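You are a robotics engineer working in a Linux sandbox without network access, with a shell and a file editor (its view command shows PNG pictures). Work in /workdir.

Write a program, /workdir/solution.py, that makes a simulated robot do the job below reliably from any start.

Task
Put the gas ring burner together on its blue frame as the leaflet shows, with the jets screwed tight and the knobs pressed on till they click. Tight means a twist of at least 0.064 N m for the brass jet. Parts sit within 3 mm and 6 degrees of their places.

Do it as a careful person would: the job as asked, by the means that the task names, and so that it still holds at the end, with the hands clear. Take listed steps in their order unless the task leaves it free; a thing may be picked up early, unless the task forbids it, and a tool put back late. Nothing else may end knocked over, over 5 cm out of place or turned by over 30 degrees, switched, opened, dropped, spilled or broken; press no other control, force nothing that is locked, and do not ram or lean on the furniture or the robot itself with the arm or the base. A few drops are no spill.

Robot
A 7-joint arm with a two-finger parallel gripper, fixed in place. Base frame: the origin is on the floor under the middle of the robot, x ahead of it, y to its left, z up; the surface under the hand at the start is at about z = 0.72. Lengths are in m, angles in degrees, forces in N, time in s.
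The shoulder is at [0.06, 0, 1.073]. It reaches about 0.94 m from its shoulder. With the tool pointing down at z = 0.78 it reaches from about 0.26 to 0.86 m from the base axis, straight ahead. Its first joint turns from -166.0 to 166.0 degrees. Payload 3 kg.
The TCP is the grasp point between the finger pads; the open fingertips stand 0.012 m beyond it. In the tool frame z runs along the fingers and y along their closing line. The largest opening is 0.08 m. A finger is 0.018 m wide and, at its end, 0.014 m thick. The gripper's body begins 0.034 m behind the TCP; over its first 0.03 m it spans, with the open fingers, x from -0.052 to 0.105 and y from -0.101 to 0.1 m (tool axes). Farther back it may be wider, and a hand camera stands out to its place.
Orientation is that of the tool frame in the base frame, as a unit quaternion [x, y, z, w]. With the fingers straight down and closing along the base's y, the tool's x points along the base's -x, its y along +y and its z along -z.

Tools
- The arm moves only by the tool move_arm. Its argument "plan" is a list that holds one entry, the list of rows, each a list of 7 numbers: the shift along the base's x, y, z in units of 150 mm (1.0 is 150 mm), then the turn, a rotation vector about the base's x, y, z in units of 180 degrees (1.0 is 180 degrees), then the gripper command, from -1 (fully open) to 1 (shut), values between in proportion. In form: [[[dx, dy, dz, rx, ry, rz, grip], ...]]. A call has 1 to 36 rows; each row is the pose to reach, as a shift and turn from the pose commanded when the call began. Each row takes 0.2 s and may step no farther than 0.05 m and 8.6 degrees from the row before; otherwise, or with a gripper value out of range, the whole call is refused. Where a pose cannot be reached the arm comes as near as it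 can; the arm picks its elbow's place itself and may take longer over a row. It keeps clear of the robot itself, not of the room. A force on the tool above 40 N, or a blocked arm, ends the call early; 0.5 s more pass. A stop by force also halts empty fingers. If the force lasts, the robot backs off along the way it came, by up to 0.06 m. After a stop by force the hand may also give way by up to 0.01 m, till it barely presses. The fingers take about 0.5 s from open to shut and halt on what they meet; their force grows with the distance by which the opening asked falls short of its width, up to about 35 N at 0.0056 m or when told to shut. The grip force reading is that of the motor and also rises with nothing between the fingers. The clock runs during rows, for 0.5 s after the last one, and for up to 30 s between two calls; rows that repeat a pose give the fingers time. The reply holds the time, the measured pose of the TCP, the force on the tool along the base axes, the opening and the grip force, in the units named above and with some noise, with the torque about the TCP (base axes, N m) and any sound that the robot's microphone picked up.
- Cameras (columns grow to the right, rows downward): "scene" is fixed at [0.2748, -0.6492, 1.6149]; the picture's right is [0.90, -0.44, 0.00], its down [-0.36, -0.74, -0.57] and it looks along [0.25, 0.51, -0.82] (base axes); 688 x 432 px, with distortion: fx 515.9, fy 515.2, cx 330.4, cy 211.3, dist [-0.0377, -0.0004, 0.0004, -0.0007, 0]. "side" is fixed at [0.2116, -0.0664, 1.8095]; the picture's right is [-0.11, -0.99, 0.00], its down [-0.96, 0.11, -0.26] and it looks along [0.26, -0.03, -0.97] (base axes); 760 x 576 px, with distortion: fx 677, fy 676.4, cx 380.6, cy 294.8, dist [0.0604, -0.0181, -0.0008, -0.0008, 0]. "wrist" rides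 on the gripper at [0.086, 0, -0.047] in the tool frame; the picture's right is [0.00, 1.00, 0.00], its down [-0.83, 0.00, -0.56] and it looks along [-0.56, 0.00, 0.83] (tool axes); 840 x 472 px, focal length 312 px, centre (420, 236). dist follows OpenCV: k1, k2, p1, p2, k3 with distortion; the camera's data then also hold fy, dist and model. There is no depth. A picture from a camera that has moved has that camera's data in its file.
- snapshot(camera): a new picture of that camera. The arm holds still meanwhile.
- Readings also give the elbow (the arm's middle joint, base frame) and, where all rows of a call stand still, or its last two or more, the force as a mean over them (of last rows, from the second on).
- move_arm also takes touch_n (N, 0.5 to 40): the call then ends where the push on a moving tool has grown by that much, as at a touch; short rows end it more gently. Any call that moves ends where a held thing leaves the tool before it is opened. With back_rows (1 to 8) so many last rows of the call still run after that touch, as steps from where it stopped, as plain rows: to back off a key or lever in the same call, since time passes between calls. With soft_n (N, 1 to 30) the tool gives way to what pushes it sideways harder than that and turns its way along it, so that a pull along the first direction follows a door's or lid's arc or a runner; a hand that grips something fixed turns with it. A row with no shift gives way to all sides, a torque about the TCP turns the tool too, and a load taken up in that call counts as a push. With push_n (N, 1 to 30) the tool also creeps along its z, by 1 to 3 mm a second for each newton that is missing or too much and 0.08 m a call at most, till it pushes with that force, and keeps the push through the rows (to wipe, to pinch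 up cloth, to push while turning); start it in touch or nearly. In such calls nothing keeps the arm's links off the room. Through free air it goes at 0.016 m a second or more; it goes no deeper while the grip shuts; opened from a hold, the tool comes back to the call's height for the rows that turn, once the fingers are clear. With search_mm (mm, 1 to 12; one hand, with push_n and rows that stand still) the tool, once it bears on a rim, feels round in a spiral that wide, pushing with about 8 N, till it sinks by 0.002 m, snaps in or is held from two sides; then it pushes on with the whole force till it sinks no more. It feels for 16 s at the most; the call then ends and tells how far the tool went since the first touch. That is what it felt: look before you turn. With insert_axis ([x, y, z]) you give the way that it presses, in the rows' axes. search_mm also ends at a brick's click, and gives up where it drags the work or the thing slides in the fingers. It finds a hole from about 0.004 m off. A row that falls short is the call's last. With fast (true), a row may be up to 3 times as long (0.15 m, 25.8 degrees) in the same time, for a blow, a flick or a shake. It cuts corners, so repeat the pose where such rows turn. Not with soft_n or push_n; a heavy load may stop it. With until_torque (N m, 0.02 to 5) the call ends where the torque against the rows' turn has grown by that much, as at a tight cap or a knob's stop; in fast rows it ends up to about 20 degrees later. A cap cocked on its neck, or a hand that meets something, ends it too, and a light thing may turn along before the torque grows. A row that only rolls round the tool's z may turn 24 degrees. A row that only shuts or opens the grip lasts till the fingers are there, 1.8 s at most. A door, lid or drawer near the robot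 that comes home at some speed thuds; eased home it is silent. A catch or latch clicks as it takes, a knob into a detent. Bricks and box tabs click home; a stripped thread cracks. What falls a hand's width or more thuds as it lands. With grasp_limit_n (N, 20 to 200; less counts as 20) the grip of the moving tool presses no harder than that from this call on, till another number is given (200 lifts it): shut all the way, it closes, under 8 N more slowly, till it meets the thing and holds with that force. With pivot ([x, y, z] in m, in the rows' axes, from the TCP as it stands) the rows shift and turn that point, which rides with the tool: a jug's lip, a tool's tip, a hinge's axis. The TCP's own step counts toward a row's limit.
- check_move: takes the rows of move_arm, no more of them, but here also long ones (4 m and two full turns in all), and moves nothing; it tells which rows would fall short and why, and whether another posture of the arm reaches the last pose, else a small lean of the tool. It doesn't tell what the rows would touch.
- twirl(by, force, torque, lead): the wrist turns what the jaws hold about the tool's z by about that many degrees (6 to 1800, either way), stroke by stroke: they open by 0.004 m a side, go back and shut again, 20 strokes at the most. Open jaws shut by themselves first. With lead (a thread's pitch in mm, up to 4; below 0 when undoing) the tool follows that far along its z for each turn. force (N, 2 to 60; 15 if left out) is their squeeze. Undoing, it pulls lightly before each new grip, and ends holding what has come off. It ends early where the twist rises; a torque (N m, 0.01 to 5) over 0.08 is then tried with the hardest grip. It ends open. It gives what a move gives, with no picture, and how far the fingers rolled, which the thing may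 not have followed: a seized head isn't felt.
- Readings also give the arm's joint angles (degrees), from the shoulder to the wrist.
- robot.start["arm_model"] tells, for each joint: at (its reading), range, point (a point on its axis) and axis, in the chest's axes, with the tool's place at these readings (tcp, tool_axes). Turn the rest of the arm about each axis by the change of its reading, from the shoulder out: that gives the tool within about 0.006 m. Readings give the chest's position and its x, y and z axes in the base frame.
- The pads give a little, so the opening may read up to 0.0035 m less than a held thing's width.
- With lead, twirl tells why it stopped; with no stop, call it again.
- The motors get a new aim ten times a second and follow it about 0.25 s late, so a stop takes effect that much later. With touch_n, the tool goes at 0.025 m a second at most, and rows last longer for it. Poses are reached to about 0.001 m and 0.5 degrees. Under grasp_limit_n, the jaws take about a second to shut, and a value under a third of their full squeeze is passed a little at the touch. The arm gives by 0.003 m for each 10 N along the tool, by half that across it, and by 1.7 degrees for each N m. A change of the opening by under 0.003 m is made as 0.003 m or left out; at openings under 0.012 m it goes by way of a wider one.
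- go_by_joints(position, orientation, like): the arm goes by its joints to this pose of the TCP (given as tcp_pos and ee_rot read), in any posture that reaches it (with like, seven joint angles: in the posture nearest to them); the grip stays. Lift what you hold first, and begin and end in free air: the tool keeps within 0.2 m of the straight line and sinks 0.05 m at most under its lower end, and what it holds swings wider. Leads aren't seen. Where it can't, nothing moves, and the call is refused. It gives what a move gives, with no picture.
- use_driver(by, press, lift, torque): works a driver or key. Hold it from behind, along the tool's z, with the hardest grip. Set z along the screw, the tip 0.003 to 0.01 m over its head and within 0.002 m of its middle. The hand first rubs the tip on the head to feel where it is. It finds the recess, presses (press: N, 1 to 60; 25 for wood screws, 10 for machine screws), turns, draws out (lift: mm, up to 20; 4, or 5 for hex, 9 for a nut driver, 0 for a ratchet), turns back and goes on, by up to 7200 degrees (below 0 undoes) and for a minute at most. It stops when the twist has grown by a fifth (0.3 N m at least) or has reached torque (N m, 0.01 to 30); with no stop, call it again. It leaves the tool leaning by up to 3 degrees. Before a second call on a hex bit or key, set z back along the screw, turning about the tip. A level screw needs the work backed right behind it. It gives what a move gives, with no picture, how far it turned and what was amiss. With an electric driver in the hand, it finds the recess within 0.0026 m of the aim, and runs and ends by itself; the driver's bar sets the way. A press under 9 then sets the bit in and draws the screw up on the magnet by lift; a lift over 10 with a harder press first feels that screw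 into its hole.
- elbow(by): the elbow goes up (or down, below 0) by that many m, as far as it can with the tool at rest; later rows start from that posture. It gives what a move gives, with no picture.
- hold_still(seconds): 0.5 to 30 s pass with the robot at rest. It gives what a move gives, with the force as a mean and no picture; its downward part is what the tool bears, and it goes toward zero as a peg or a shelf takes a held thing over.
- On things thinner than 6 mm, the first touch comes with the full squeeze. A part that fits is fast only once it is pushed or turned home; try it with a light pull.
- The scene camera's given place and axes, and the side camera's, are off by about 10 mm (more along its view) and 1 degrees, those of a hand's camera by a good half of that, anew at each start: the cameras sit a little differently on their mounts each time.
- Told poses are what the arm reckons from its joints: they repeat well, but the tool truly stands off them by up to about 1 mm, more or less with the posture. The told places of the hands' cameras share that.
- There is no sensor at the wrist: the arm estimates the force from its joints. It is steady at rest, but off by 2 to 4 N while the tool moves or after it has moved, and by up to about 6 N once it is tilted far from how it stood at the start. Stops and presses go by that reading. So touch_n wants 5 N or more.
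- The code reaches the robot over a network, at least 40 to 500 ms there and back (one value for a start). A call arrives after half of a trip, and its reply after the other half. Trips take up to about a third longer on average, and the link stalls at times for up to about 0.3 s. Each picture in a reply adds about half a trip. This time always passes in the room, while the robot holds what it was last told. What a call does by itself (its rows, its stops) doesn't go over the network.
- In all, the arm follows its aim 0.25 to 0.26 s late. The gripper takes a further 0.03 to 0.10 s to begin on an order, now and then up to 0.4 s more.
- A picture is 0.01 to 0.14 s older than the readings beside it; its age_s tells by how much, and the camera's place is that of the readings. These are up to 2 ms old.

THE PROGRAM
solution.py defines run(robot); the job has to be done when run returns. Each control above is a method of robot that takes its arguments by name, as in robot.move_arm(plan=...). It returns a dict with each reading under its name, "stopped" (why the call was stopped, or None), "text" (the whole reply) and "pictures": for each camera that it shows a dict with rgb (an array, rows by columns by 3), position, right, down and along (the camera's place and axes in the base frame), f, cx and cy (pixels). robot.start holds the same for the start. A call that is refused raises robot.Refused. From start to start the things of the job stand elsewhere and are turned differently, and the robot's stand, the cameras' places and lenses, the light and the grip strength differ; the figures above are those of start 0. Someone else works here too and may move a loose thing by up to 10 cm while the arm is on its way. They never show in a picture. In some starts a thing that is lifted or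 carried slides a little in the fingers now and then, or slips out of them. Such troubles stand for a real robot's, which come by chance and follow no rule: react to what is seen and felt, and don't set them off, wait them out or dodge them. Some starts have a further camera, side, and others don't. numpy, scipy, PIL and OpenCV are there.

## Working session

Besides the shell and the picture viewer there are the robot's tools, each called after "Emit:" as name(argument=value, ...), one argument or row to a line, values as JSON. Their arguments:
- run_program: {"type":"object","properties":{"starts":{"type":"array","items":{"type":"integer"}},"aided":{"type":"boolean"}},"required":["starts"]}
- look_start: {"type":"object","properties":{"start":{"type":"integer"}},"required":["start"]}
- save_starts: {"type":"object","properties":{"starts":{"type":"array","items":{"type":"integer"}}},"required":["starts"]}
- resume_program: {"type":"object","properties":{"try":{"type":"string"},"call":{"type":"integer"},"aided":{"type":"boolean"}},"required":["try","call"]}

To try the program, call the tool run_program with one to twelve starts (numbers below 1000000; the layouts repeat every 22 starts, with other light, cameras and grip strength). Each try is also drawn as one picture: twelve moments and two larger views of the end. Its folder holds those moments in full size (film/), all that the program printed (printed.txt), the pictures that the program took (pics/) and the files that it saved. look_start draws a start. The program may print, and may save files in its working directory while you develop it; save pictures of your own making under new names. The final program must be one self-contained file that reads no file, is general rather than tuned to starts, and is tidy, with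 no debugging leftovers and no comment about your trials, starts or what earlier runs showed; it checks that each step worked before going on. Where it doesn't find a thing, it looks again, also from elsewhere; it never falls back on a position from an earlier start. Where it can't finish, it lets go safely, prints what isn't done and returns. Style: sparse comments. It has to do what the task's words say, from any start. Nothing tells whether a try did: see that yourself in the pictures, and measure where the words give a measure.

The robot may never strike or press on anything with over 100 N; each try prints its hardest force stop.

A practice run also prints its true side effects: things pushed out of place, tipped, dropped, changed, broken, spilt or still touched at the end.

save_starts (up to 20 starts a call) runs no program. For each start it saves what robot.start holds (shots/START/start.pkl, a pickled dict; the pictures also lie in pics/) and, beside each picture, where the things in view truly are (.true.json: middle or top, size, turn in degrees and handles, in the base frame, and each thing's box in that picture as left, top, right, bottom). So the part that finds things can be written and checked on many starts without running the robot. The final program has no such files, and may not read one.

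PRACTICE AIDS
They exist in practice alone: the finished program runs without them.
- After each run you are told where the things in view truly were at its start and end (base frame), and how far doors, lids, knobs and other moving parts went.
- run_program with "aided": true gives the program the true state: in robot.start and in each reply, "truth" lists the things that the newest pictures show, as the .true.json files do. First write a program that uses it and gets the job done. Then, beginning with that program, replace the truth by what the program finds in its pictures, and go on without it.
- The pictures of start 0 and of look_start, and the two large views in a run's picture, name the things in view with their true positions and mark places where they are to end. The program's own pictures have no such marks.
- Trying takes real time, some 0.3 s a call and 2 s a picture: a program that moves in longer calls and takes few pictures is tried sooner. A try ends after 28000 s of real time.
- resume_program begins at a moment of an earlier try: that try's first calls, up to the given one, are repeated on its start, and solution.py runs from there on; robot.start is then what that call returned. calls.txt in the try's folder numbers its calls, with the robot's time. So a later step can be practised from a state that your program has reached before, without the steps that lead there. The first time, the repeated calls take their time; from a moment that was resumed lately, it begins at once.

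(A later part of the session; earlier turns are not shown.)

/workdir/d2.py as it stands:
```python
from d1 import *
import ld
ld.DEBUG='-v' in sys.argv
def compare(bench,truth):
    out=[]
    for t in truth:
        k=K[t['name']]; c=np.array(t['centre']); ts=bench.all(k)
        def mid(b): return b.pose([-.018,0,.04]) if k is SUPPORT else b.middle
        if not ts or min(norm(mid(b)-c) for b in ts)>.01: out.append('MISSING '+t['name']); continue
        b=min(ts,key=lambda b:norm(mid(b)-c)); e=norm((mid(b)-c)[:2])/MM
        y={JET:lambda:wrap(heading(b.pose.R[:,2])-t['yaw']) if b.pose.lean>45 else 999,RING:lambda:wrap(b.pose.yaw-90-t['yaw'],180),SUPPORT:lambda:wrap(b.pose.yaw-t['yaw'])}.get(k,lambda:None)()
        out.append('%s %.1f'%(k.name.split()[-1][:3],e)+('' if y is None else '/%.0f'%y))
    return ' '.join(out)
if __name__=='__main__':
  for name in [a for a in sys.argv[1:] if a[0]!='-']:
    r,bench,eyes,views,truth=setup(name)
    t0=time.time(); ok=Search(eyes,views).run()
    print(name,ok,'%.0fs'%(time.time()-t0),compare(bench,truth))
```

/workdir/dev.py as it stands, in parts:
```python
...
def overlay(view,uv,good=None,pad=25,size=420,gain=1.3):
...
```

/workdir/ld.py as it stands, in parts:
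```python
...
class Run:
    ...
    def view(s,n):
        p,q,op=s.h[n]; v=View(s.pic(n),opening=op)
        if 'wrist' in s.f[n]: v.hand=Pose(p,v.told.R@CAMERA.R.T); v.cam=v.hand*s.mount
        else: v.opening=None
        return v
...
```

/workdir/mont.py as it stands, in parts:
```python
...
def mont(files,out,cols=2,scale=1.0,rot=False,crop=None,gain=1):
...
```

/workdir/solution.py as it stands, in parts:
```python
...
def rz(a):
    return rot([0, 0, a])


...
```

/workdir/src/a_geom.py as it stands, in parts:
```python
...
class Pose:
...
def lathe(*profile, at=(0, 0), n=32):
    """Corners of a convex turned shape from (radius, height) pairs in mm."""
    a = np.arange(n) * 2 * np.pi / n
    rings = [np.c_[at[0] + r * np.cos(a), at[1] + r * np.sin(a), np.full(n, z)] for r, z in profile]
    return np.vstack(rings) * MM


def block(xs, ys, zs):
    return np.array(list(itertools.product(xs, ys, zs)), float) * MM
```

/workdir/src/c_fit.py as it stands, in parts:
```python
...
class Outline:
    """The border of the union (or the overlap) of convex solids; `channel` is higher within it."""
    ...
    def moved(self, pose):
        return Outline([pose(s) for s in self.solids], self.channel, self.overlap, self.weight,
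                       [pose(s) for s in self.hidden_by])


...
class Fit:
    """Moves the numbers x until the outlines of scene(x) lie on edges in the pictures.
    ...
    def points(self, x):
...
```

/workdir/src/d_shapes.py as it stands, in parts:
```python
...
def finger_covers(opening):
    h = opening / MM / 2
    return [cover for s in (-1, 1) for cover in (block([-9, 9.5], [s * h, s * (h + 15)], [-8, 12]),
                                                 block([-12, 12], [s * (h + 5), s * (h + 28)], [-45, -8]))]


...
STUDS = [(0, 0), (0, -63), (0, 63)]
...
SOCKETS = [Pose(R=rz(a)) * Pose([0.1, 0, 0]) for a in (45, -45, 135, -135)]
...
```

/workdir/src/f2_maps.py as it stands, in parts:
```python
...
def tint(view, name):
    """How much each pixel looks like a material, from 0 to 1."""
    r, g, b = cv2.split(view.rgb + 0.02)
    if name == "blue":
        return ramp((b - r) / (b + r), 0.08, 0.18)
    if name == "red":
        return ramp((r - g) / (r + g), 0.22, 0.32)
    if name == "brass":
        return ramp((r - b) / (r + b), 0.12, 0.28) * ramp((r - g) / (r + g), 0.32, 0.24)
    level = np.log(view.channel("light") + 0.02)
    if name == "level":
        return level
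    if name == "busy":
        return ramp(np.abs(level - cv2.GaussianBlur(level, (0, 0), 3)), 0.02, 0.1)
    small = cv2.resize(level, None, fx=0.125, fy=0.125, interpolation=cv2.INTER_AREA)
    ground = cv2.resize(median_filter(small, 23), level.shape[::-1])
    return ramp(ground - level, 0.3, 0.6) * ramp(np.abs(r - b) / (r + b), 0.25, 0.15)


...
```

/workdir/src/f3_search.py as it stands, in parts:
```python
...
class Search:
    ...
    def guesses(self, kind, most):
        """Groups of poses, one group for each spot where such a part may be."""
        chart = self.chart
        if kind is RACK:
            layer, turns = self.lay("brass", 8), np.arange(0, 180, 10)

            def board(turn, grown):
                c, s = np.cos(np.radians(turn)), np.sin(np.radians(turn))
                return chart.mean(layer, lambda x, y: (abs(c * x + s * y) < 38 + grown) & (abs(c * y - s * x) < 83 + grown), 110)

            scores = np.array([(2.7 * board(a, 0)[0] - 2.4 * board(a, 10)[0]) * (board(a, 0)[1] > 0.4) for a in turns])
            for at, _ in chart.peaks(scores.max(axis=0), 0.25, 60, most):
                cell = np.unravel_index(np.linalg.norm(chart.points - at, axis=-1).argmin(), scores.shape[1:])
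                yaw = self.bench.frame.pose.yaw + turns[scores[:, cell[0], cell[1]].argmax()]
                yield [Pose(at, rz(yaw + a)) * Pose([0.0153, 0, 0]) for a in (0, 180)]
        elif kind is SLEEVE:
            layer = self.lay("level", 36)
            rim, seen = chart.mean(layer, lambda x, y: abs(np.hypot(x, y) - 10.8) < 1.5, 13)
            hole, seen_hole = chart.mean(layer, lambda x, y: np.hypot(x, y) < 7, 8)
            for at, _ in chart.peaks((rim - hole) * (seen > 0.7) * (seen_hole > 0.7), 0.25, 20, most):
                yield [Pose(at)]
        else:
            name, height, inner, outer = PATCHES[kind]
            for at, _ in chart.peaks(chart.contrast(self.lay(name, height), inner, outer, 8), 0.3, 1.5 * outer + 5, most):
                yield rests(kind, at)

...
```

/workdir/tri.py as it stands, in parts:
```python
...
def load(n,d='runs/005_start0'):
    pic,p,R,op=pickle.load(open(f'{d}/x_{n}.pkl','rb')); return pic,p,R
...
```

View /workdir/v/m.png

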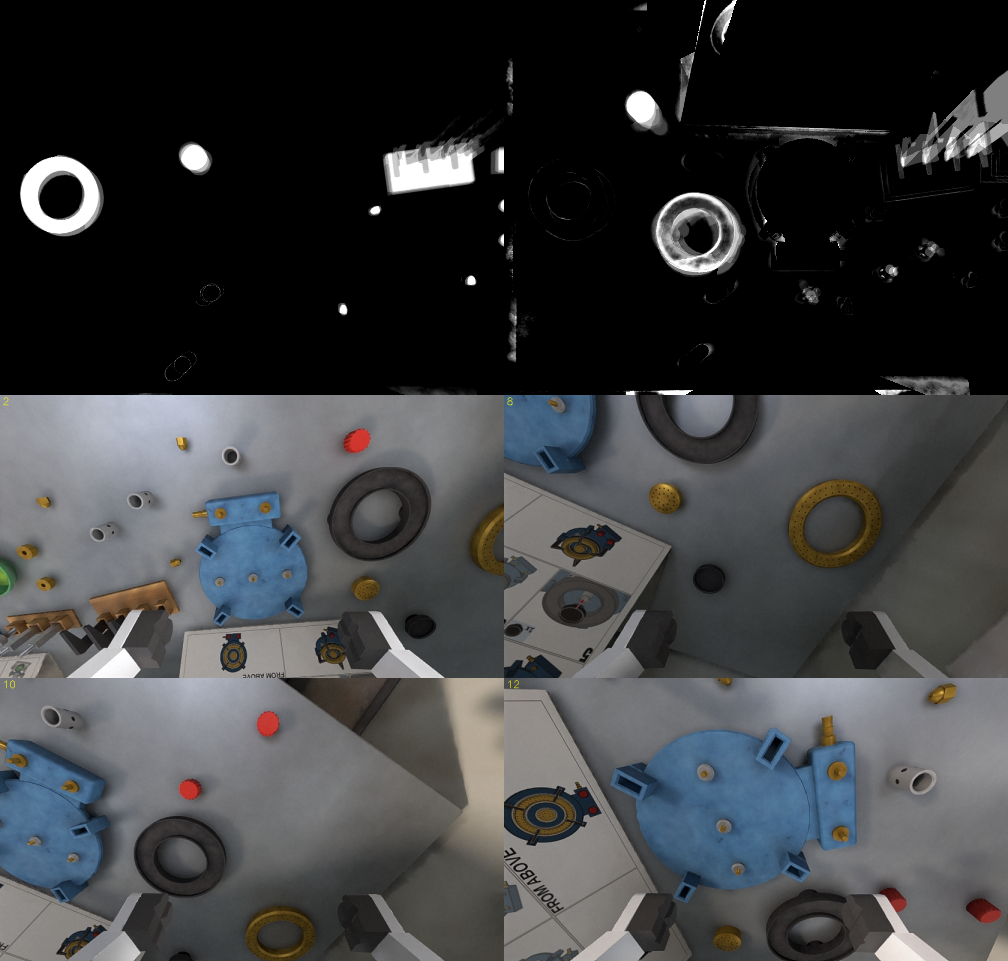

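```bash
cd /workdir && sed -i 's/inner, outer, 8), 0.3, 1.5/inner, outer, 8), 0.12, 1.5/' src/f3_search.py && sed -i 's/ramp(ground - level, 0.3, 0.6)/ramp(ground - level, 0.15, 0.5)/' src/f2_maps.py && python d2.py -v $(for i in 0 1 2 3 4 5 6 7 8 9; do echo 007_start$i; done) 007_start10 > v/log.txt; grep -E "^007" v/log.txt | cut -c1-20,45-62; awk '/^jet.*True/{l=l"\n"$0;n++} /^007/{if(n>3)print l,$1; n=0;l=""}' v/log.txt;  awk '/share/{k=$1; if($1=="air"||$1=="outer"||$1=="inner"||$1=="small"||$1=="large")k=$1$2; for(i=1;i<=NF;i++) if($i=="share") s=$(i+1); print k,$NF,s}' v/log.txt | sort | awk '{k=$1" "$2; if(!(k in lo)){lo[k]=$3} hi[k]=$3; n[k]++} END{for(k in lo) print k,n[k],lo[k],hi[k]}' | sort
```

```text
007_start0 True 5s sin 1.2/-1 hea 1.5 
007_start1 True 5s sin 1.0/-0 hea 1.5 
007_start2 True 4s sin 0.4/1 hea 0.1 c
007_start3 True 5s sin 0.7/1 hea 0.4 c
007_start4 True 4s sin 0.2/-0 hea 0.2 
007_start5 True 4s sin 0.1/0 hea 0.3 c
007_start6 True 5s sin 0.3/-0 hea 0.3 
007_start7 True 5s sin 1.4/0 hea 1.5 c
007_start8 True 4s sin 0.3/-56 hea 0.2
007_start9 True 5s sin 0.5/0 hea 0.5 c
007_start10 True 4s rin 0.5/1 hea 0.3 

jet [ 0.425 -0.05   0.727] -178 share 1.00 n 146 err 0.49 True
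jet [ 0.423 -0.227  0.727] -23 share 0.99 n 83 err 0.35 True
jet [ 0.539 -0.338  0.727] 167 share 1.00 n 121 err 0.42 True
jet [ 0.539 -0.338  0.727] 167 share 1.00 n 121 err 0.42 True 007_start1

jet [ 0.427 -0.043  0.727] 33 share 0.99 n 155 err 0.43 True
jet [ 0.585 -0.288  0.727] -87 share 0.98 n 125 err 0.45 True
jet [ 0.758 -0.345  0.727] 157 share 1.00 n 86 err 0.26 True
jet [ 0.758 -0.345  0.727] 157 share 1.00 n 84 err 0.26 True 007_start6

jet [ 0.457 -0.12   0.726] 26 share 0.99 n 138 err 0.38 True
jet [ 0.393 -0.357  0.726] -107 share 1.00 n 62 err 0.23 True
jet [ 0.804 -0.304  0.726] 101 share 1.00 n 63 err 0.23 True
jet [ 0.804 -0.304  0.726] 100 share 1.00 n 62 err 0.24 True 007_start10
airsleeve False 33 0.07 0.34
airsleeve True 33 0.78 0.97
innerhead False 33 0.00 0.39
innerhead True 11 0.99 1.00
jet False 28 0.00 0.54
jet True 36 0.97 1.00
knob False 9 0.06 0.15
knob True 22 0.72 1.00
largecrown False 18 0.06 0.14
largecrown True 11 0.91 0.99
outerring False 30 0.07 0.16
outerring True 11 0.94 0.99
rack False 30 0.02 0.46
rack True 11 0.74 0.97
smallcrown False 33 0.00 0.27
smallcrown True 11 0.90 1.00
support True 44 0.64 0.90
```

```bash
cd /workdir && sed -n '38,46p;225,233p;246,254p' runs/006_start0/printed.txt | cut -c1-420 | sed -E "s/ q \[[^]]*\]//" ; ls runs/006_start0; python -c "
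import pickle;d=pickle.load(open('shots/0/start.pkl','rb'));print(d.keys());print(d['arm_model']['range'])"
```

```text
frame [0.04 0.12 0.15 0.   0.   0.  ] share 0.82 err 0.58
[69] above, off [ 0.1 -0.2  0.6] [-0.3 62.7 52.7] F [0.1, -0.4, -0.7] M [-0.03, -0.11, 0.04] op 0.0132 gf 35.6 stop None ['mean force: [0.34, -0.11, -0.7]']
[71] down, part at [ 0.2 63.2 32.5] [-0.3 63.  46.2] F [-0.6, 0.0, 0.3] M [0.01, 0.06, 0.11] op 0.0132 gf 34.6 stop stopped in row 3: the force on the tool changed by as much as was asked; the commanded pose now lies on the row's line, as far along as the tool got ["stopped in row 3: the force on the tool changed by as much as was asked; the commanded pose now lies on the row's line
  pic 35
[123] twirl [ 0.  63.4 45.9] F [0.4, -0.6, -1.5] M [-0.11, -0.06, 0.08] op 0.0224 gf 0.0 stop None ['mean force: [0.9, -0.58, -1.63]', 'fingers rolled: 720.0', 'strokes: 6']
  pic 37
('brass jet', [0.65, -0.117, 0.759], 165.0, 0, [0.75, 0.767])
[181] twirl [-0.2 63.  46.2] F [-0.1, -1.3, -0.3] M [0.03, -0.11, -0.09] op 0.0221 gf 0.1 stop the twist at the wrist rose to the torque asked for ['mean force: [-0.25, -1.29, -0.41]', 'fingers rolled: 701.0', 'strokes: 7', 'stopped: the twist at the wrist rose to the torque asked for']
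  pic 39
frame [ 0.42  0.37  0.31 -0.    0.    0.04] share 0.79 err 0.42
[424] above, off [-0.   0.1 -0.2] [-128.6  -35.6   65.7] F [-1.2, -0.5, -1.2] M [0.06, -0.21, -0.03] op 0.0305 gf 35.1 stop None ['mean force: [-1.1, -0.54, -1.26]']
[426] down, part at [-128.5  -35.6   46.4] [-128.5  -35.7   62. ] F [-0.3, -1.8, 0.4] M [0.04, -0.14, 0.01] op 0.0305 gf 34.3 stop stopped in row 3: the force on the tool changed by as much as was asked; the commanded pose now lies on the row's line, as far along as the tool got ["stopped in row 3: the force on the tool changed by as much as was asked; the commanded pose now lies on t
  pic 192
[428] press [-128.5  -35.7   61. ] F [-3.3, -0.4, 7.5] M [0.02, -0.06, 0.0] op 0.0305 gf 34.9 stop None ['mean force: [-3.24, -0.54, 7.5]']
[429] press [-128.8  -35.7   60.6] F [-7.0, 1.4, 13.9] M [0.13, -0.04, -0.01] op 0.0305 gf 35.0 stop None ['mean force: [-6.45, 1.03, 13.47]']
[431] press [-128.8  -36.    60. ] F [-3.3, -0.6, 5.7] M [0.01, 0.09, 0.11] op 0.0305 gf 35.2 stop None ['mean force: [-8.59, 2.16, 19.9]']
[432] opened [-128.8  -36.1   52.5] F [0.7, -1.5, -0.1] M [0.09, 0.16, 0.01] op 0.0365 gf 0.0 stop None ['mean force: [-0.44, -1.4, -0.01]']
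  pic 198
frame [ 0.76  0.29  0.08 -0.    0.   -0.1 ] share 0.72 err 0.47
[453] above, off [ 0.1  0.2 -0.3] [-127.3   36.8   65.8] F [-0.2, -1.2, 0.5] M [0.14, -0.27, 0.18] op 0.0305 gf 34.9 stop None ['mean force: [-0.1, -1.05, 0.33]']
[454] down, part at [-128.    36.6   46.2] [-127.2   36.7   62.2] F [-0.4, -0.5, -0.7] M [0.03, -0.1, -0.04] op 0.0305 gf 34.7 stop stopped in row 3: the force on the tool changed by as much as was asked; the commanded pose now lies on the row's line, as far along as the tool got ["stopped in row 3: the force on the tool changed by as much as was asked; the commanded pose now lies on 
  pic 210
[456] press [-127.1   36.6   62.2] F [-2.8, 0.1, 7.3] M [0.15, -0.03, -0.04] op 0.0305 gf 35.2 stop None ['mean force: [-2.87, 0.2, 7.35]']
[457] press [-127.1   36.6   62.2] F [-5.1, 1.1, 14.7] M [0.14, 0.04, -0.04] op 0.0305 gf 34.7 stop None ['mean force: [-5.3, 0.96, 14.84]']
[459] press [-127.    36.6   62.2] F [-7.6, 1.8, 22.3] M [0.17, 0.11, -0.04] op 0.0305 gf 34.7 stop None ['mean force: [-7.75, 1.71, 22.25]']
[461] opened [-127.    36.6   62. ] F [0.5, -0.6, -1.3] M [0.0, 0.09, -0.03] op 0.0365 gf 0.0 stop None ['mean force: [0.43, -0.68, -1.15]']
  pic 216
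calls.txt
film
film.png
hands.json
pics
printed.txt
solution.py
dict_keys(['stopped', 'text', 'clock', 'tcp_pos', 'ee_rot', 'ft_force', 'moment', 'opening', 'grip_force', 'joint angles', 'elbow', 'chest position', 'chest axes', 'pictures', 'arm_model'])
[[-164.0, 164.0], [-99.0, 99.0], [-164.0, 164.0], [6.0, 174.0], [-164.0, 164.0], [-33.0, 179.0], [-209.0, 119.0]]
```

```bash
cd /workdir && cat > m8.py <<'E'
from d1 import *
sets=[]
for name,ns,only in [('006_start0',[4,6,8,32,49],None),('006_start0',[189,207],'stem'),('007_start3',[12,14,16],None),('007_start5',[12,14,16],None),('007_start7',[12,14,16],None)]:
    r=Run(name)
    for l in open(r.d+'/printed.txt'):
        if l.startswith('FRAME'): x=eval(l[5:])
    sets.append((Pose(x[:3],rz(x[3])),[(n,r.view(n)) for n in ns],only))
def cov(n,v):
    c=[v.hand(c) for c in finger_covers(v.opening)]
    if n in (32,): c.append(v.hand(lathe((9,-5),(9,16))))
    if n in (49,): c+=[v.hand(lathe((13,-9),(13,30))),sets[0][0](lathe((12,20),(12,48),at=(0,63))),sets[0][0](lathe((12,20),(12,48),at=(0,-63)))]
    if n in (189,207): c.append(v.hand(lathe((16.5,-7),(16.5,17))))
    return c
def outl(p,only):
    stud=[Outline([lathe((p[0],22),(p[0],p[1]),(p[2],28),at=at),lathe((p[3],28),(p[3],p[4]-1),(p[3]-.7,p[4]),at=at,n=16)],'warm') for at in STUDS]
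    stud+=[Outline([lathe((p[3],28),(p[3],p[4]-1),(p[3]-.7,p[4]),at=at,n=16)],'brass') for at in STUDS]
    stem=[Outline([lathe((p[5],p[6]),(p[5],p[7]),at=at),lathe((p[8],p[7]),(p[8],p[9]-1),(p[8]-.7,p[9]),at=at,n=16)],'brass') for at in [(p[10],-p[11]),(p[10],p[11])]]
    sock=[Outline([s(block([-p[12],p[12]],[-p[13],p[13]],[p[14]]))],'dark') for s in SOCKETS]
    return stem if only else stud+stem+sock
p0=[8.8,26.5,7.3,2.7,37,9.1,32,35,3.3,46.3,-129,36,10.33,4.3,42]
def scene(x):
    out=[]
    for k,(P,vs,only) in enumerate(sets):
        k=max(k-1,0); d=x[15+3*k:]; Q=P*Pose([d[0],d[1],0],rz(d[2]))
        o=[a.moved(Q) for a in outl(x,only)]
        out+=[(v,v.cam,o,cov(n,v)) for n,v in vs]
    return out
f=Fit(scene,p0+[0]*12,[1]*10+[.3,.3,.3,.3,1]+[.0005,.0005,.2]*4,(4,3,2,2,2,2))
print(np.round(f.x[:15],2),f.x[15:],'\n',np.sqrt(np.diag(f.cov))[:15],f.share,f.error)
sc=f.scene(f.x); pts=f.points(f.x); ims=[];k=0
for (v,o,*_),uv in zip(f.marks,pts):
    if (v,o) in [(3,3),(3,4),(3,1),(3,0),(4,0),(4,3),(5,0),(6,1),(2,6),(7,0),(7,7),(8,8),(3,9),(3,8)]: ims.append(overlay(sc[v][0],uv,f.good[k:k+len(uv)],10,220))
    k+=len(uv)
mont(ims,'v/m.png',6)
E
python m8.py
```

```text
[   8.58   26.56    7.6     2.78   36.03    8.99   30.77   34.09    3.53   46.02 -129.03   36.06   10.36    4.36   41.9 ] [ 0.0001  0.      0.0053 -0.      0.     -0.0082  0.      0.      0.0036  0.      0.     -0.0075] 
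 [0.0311 0.1498 0.0805 0.0338 0.1005 0.036  0.1104 0.1284 0.1263 0.2278 0.0363 0.0306 0.0274 0.0175 0.0341] 0.9351300532748354 0.4032765315471892
```

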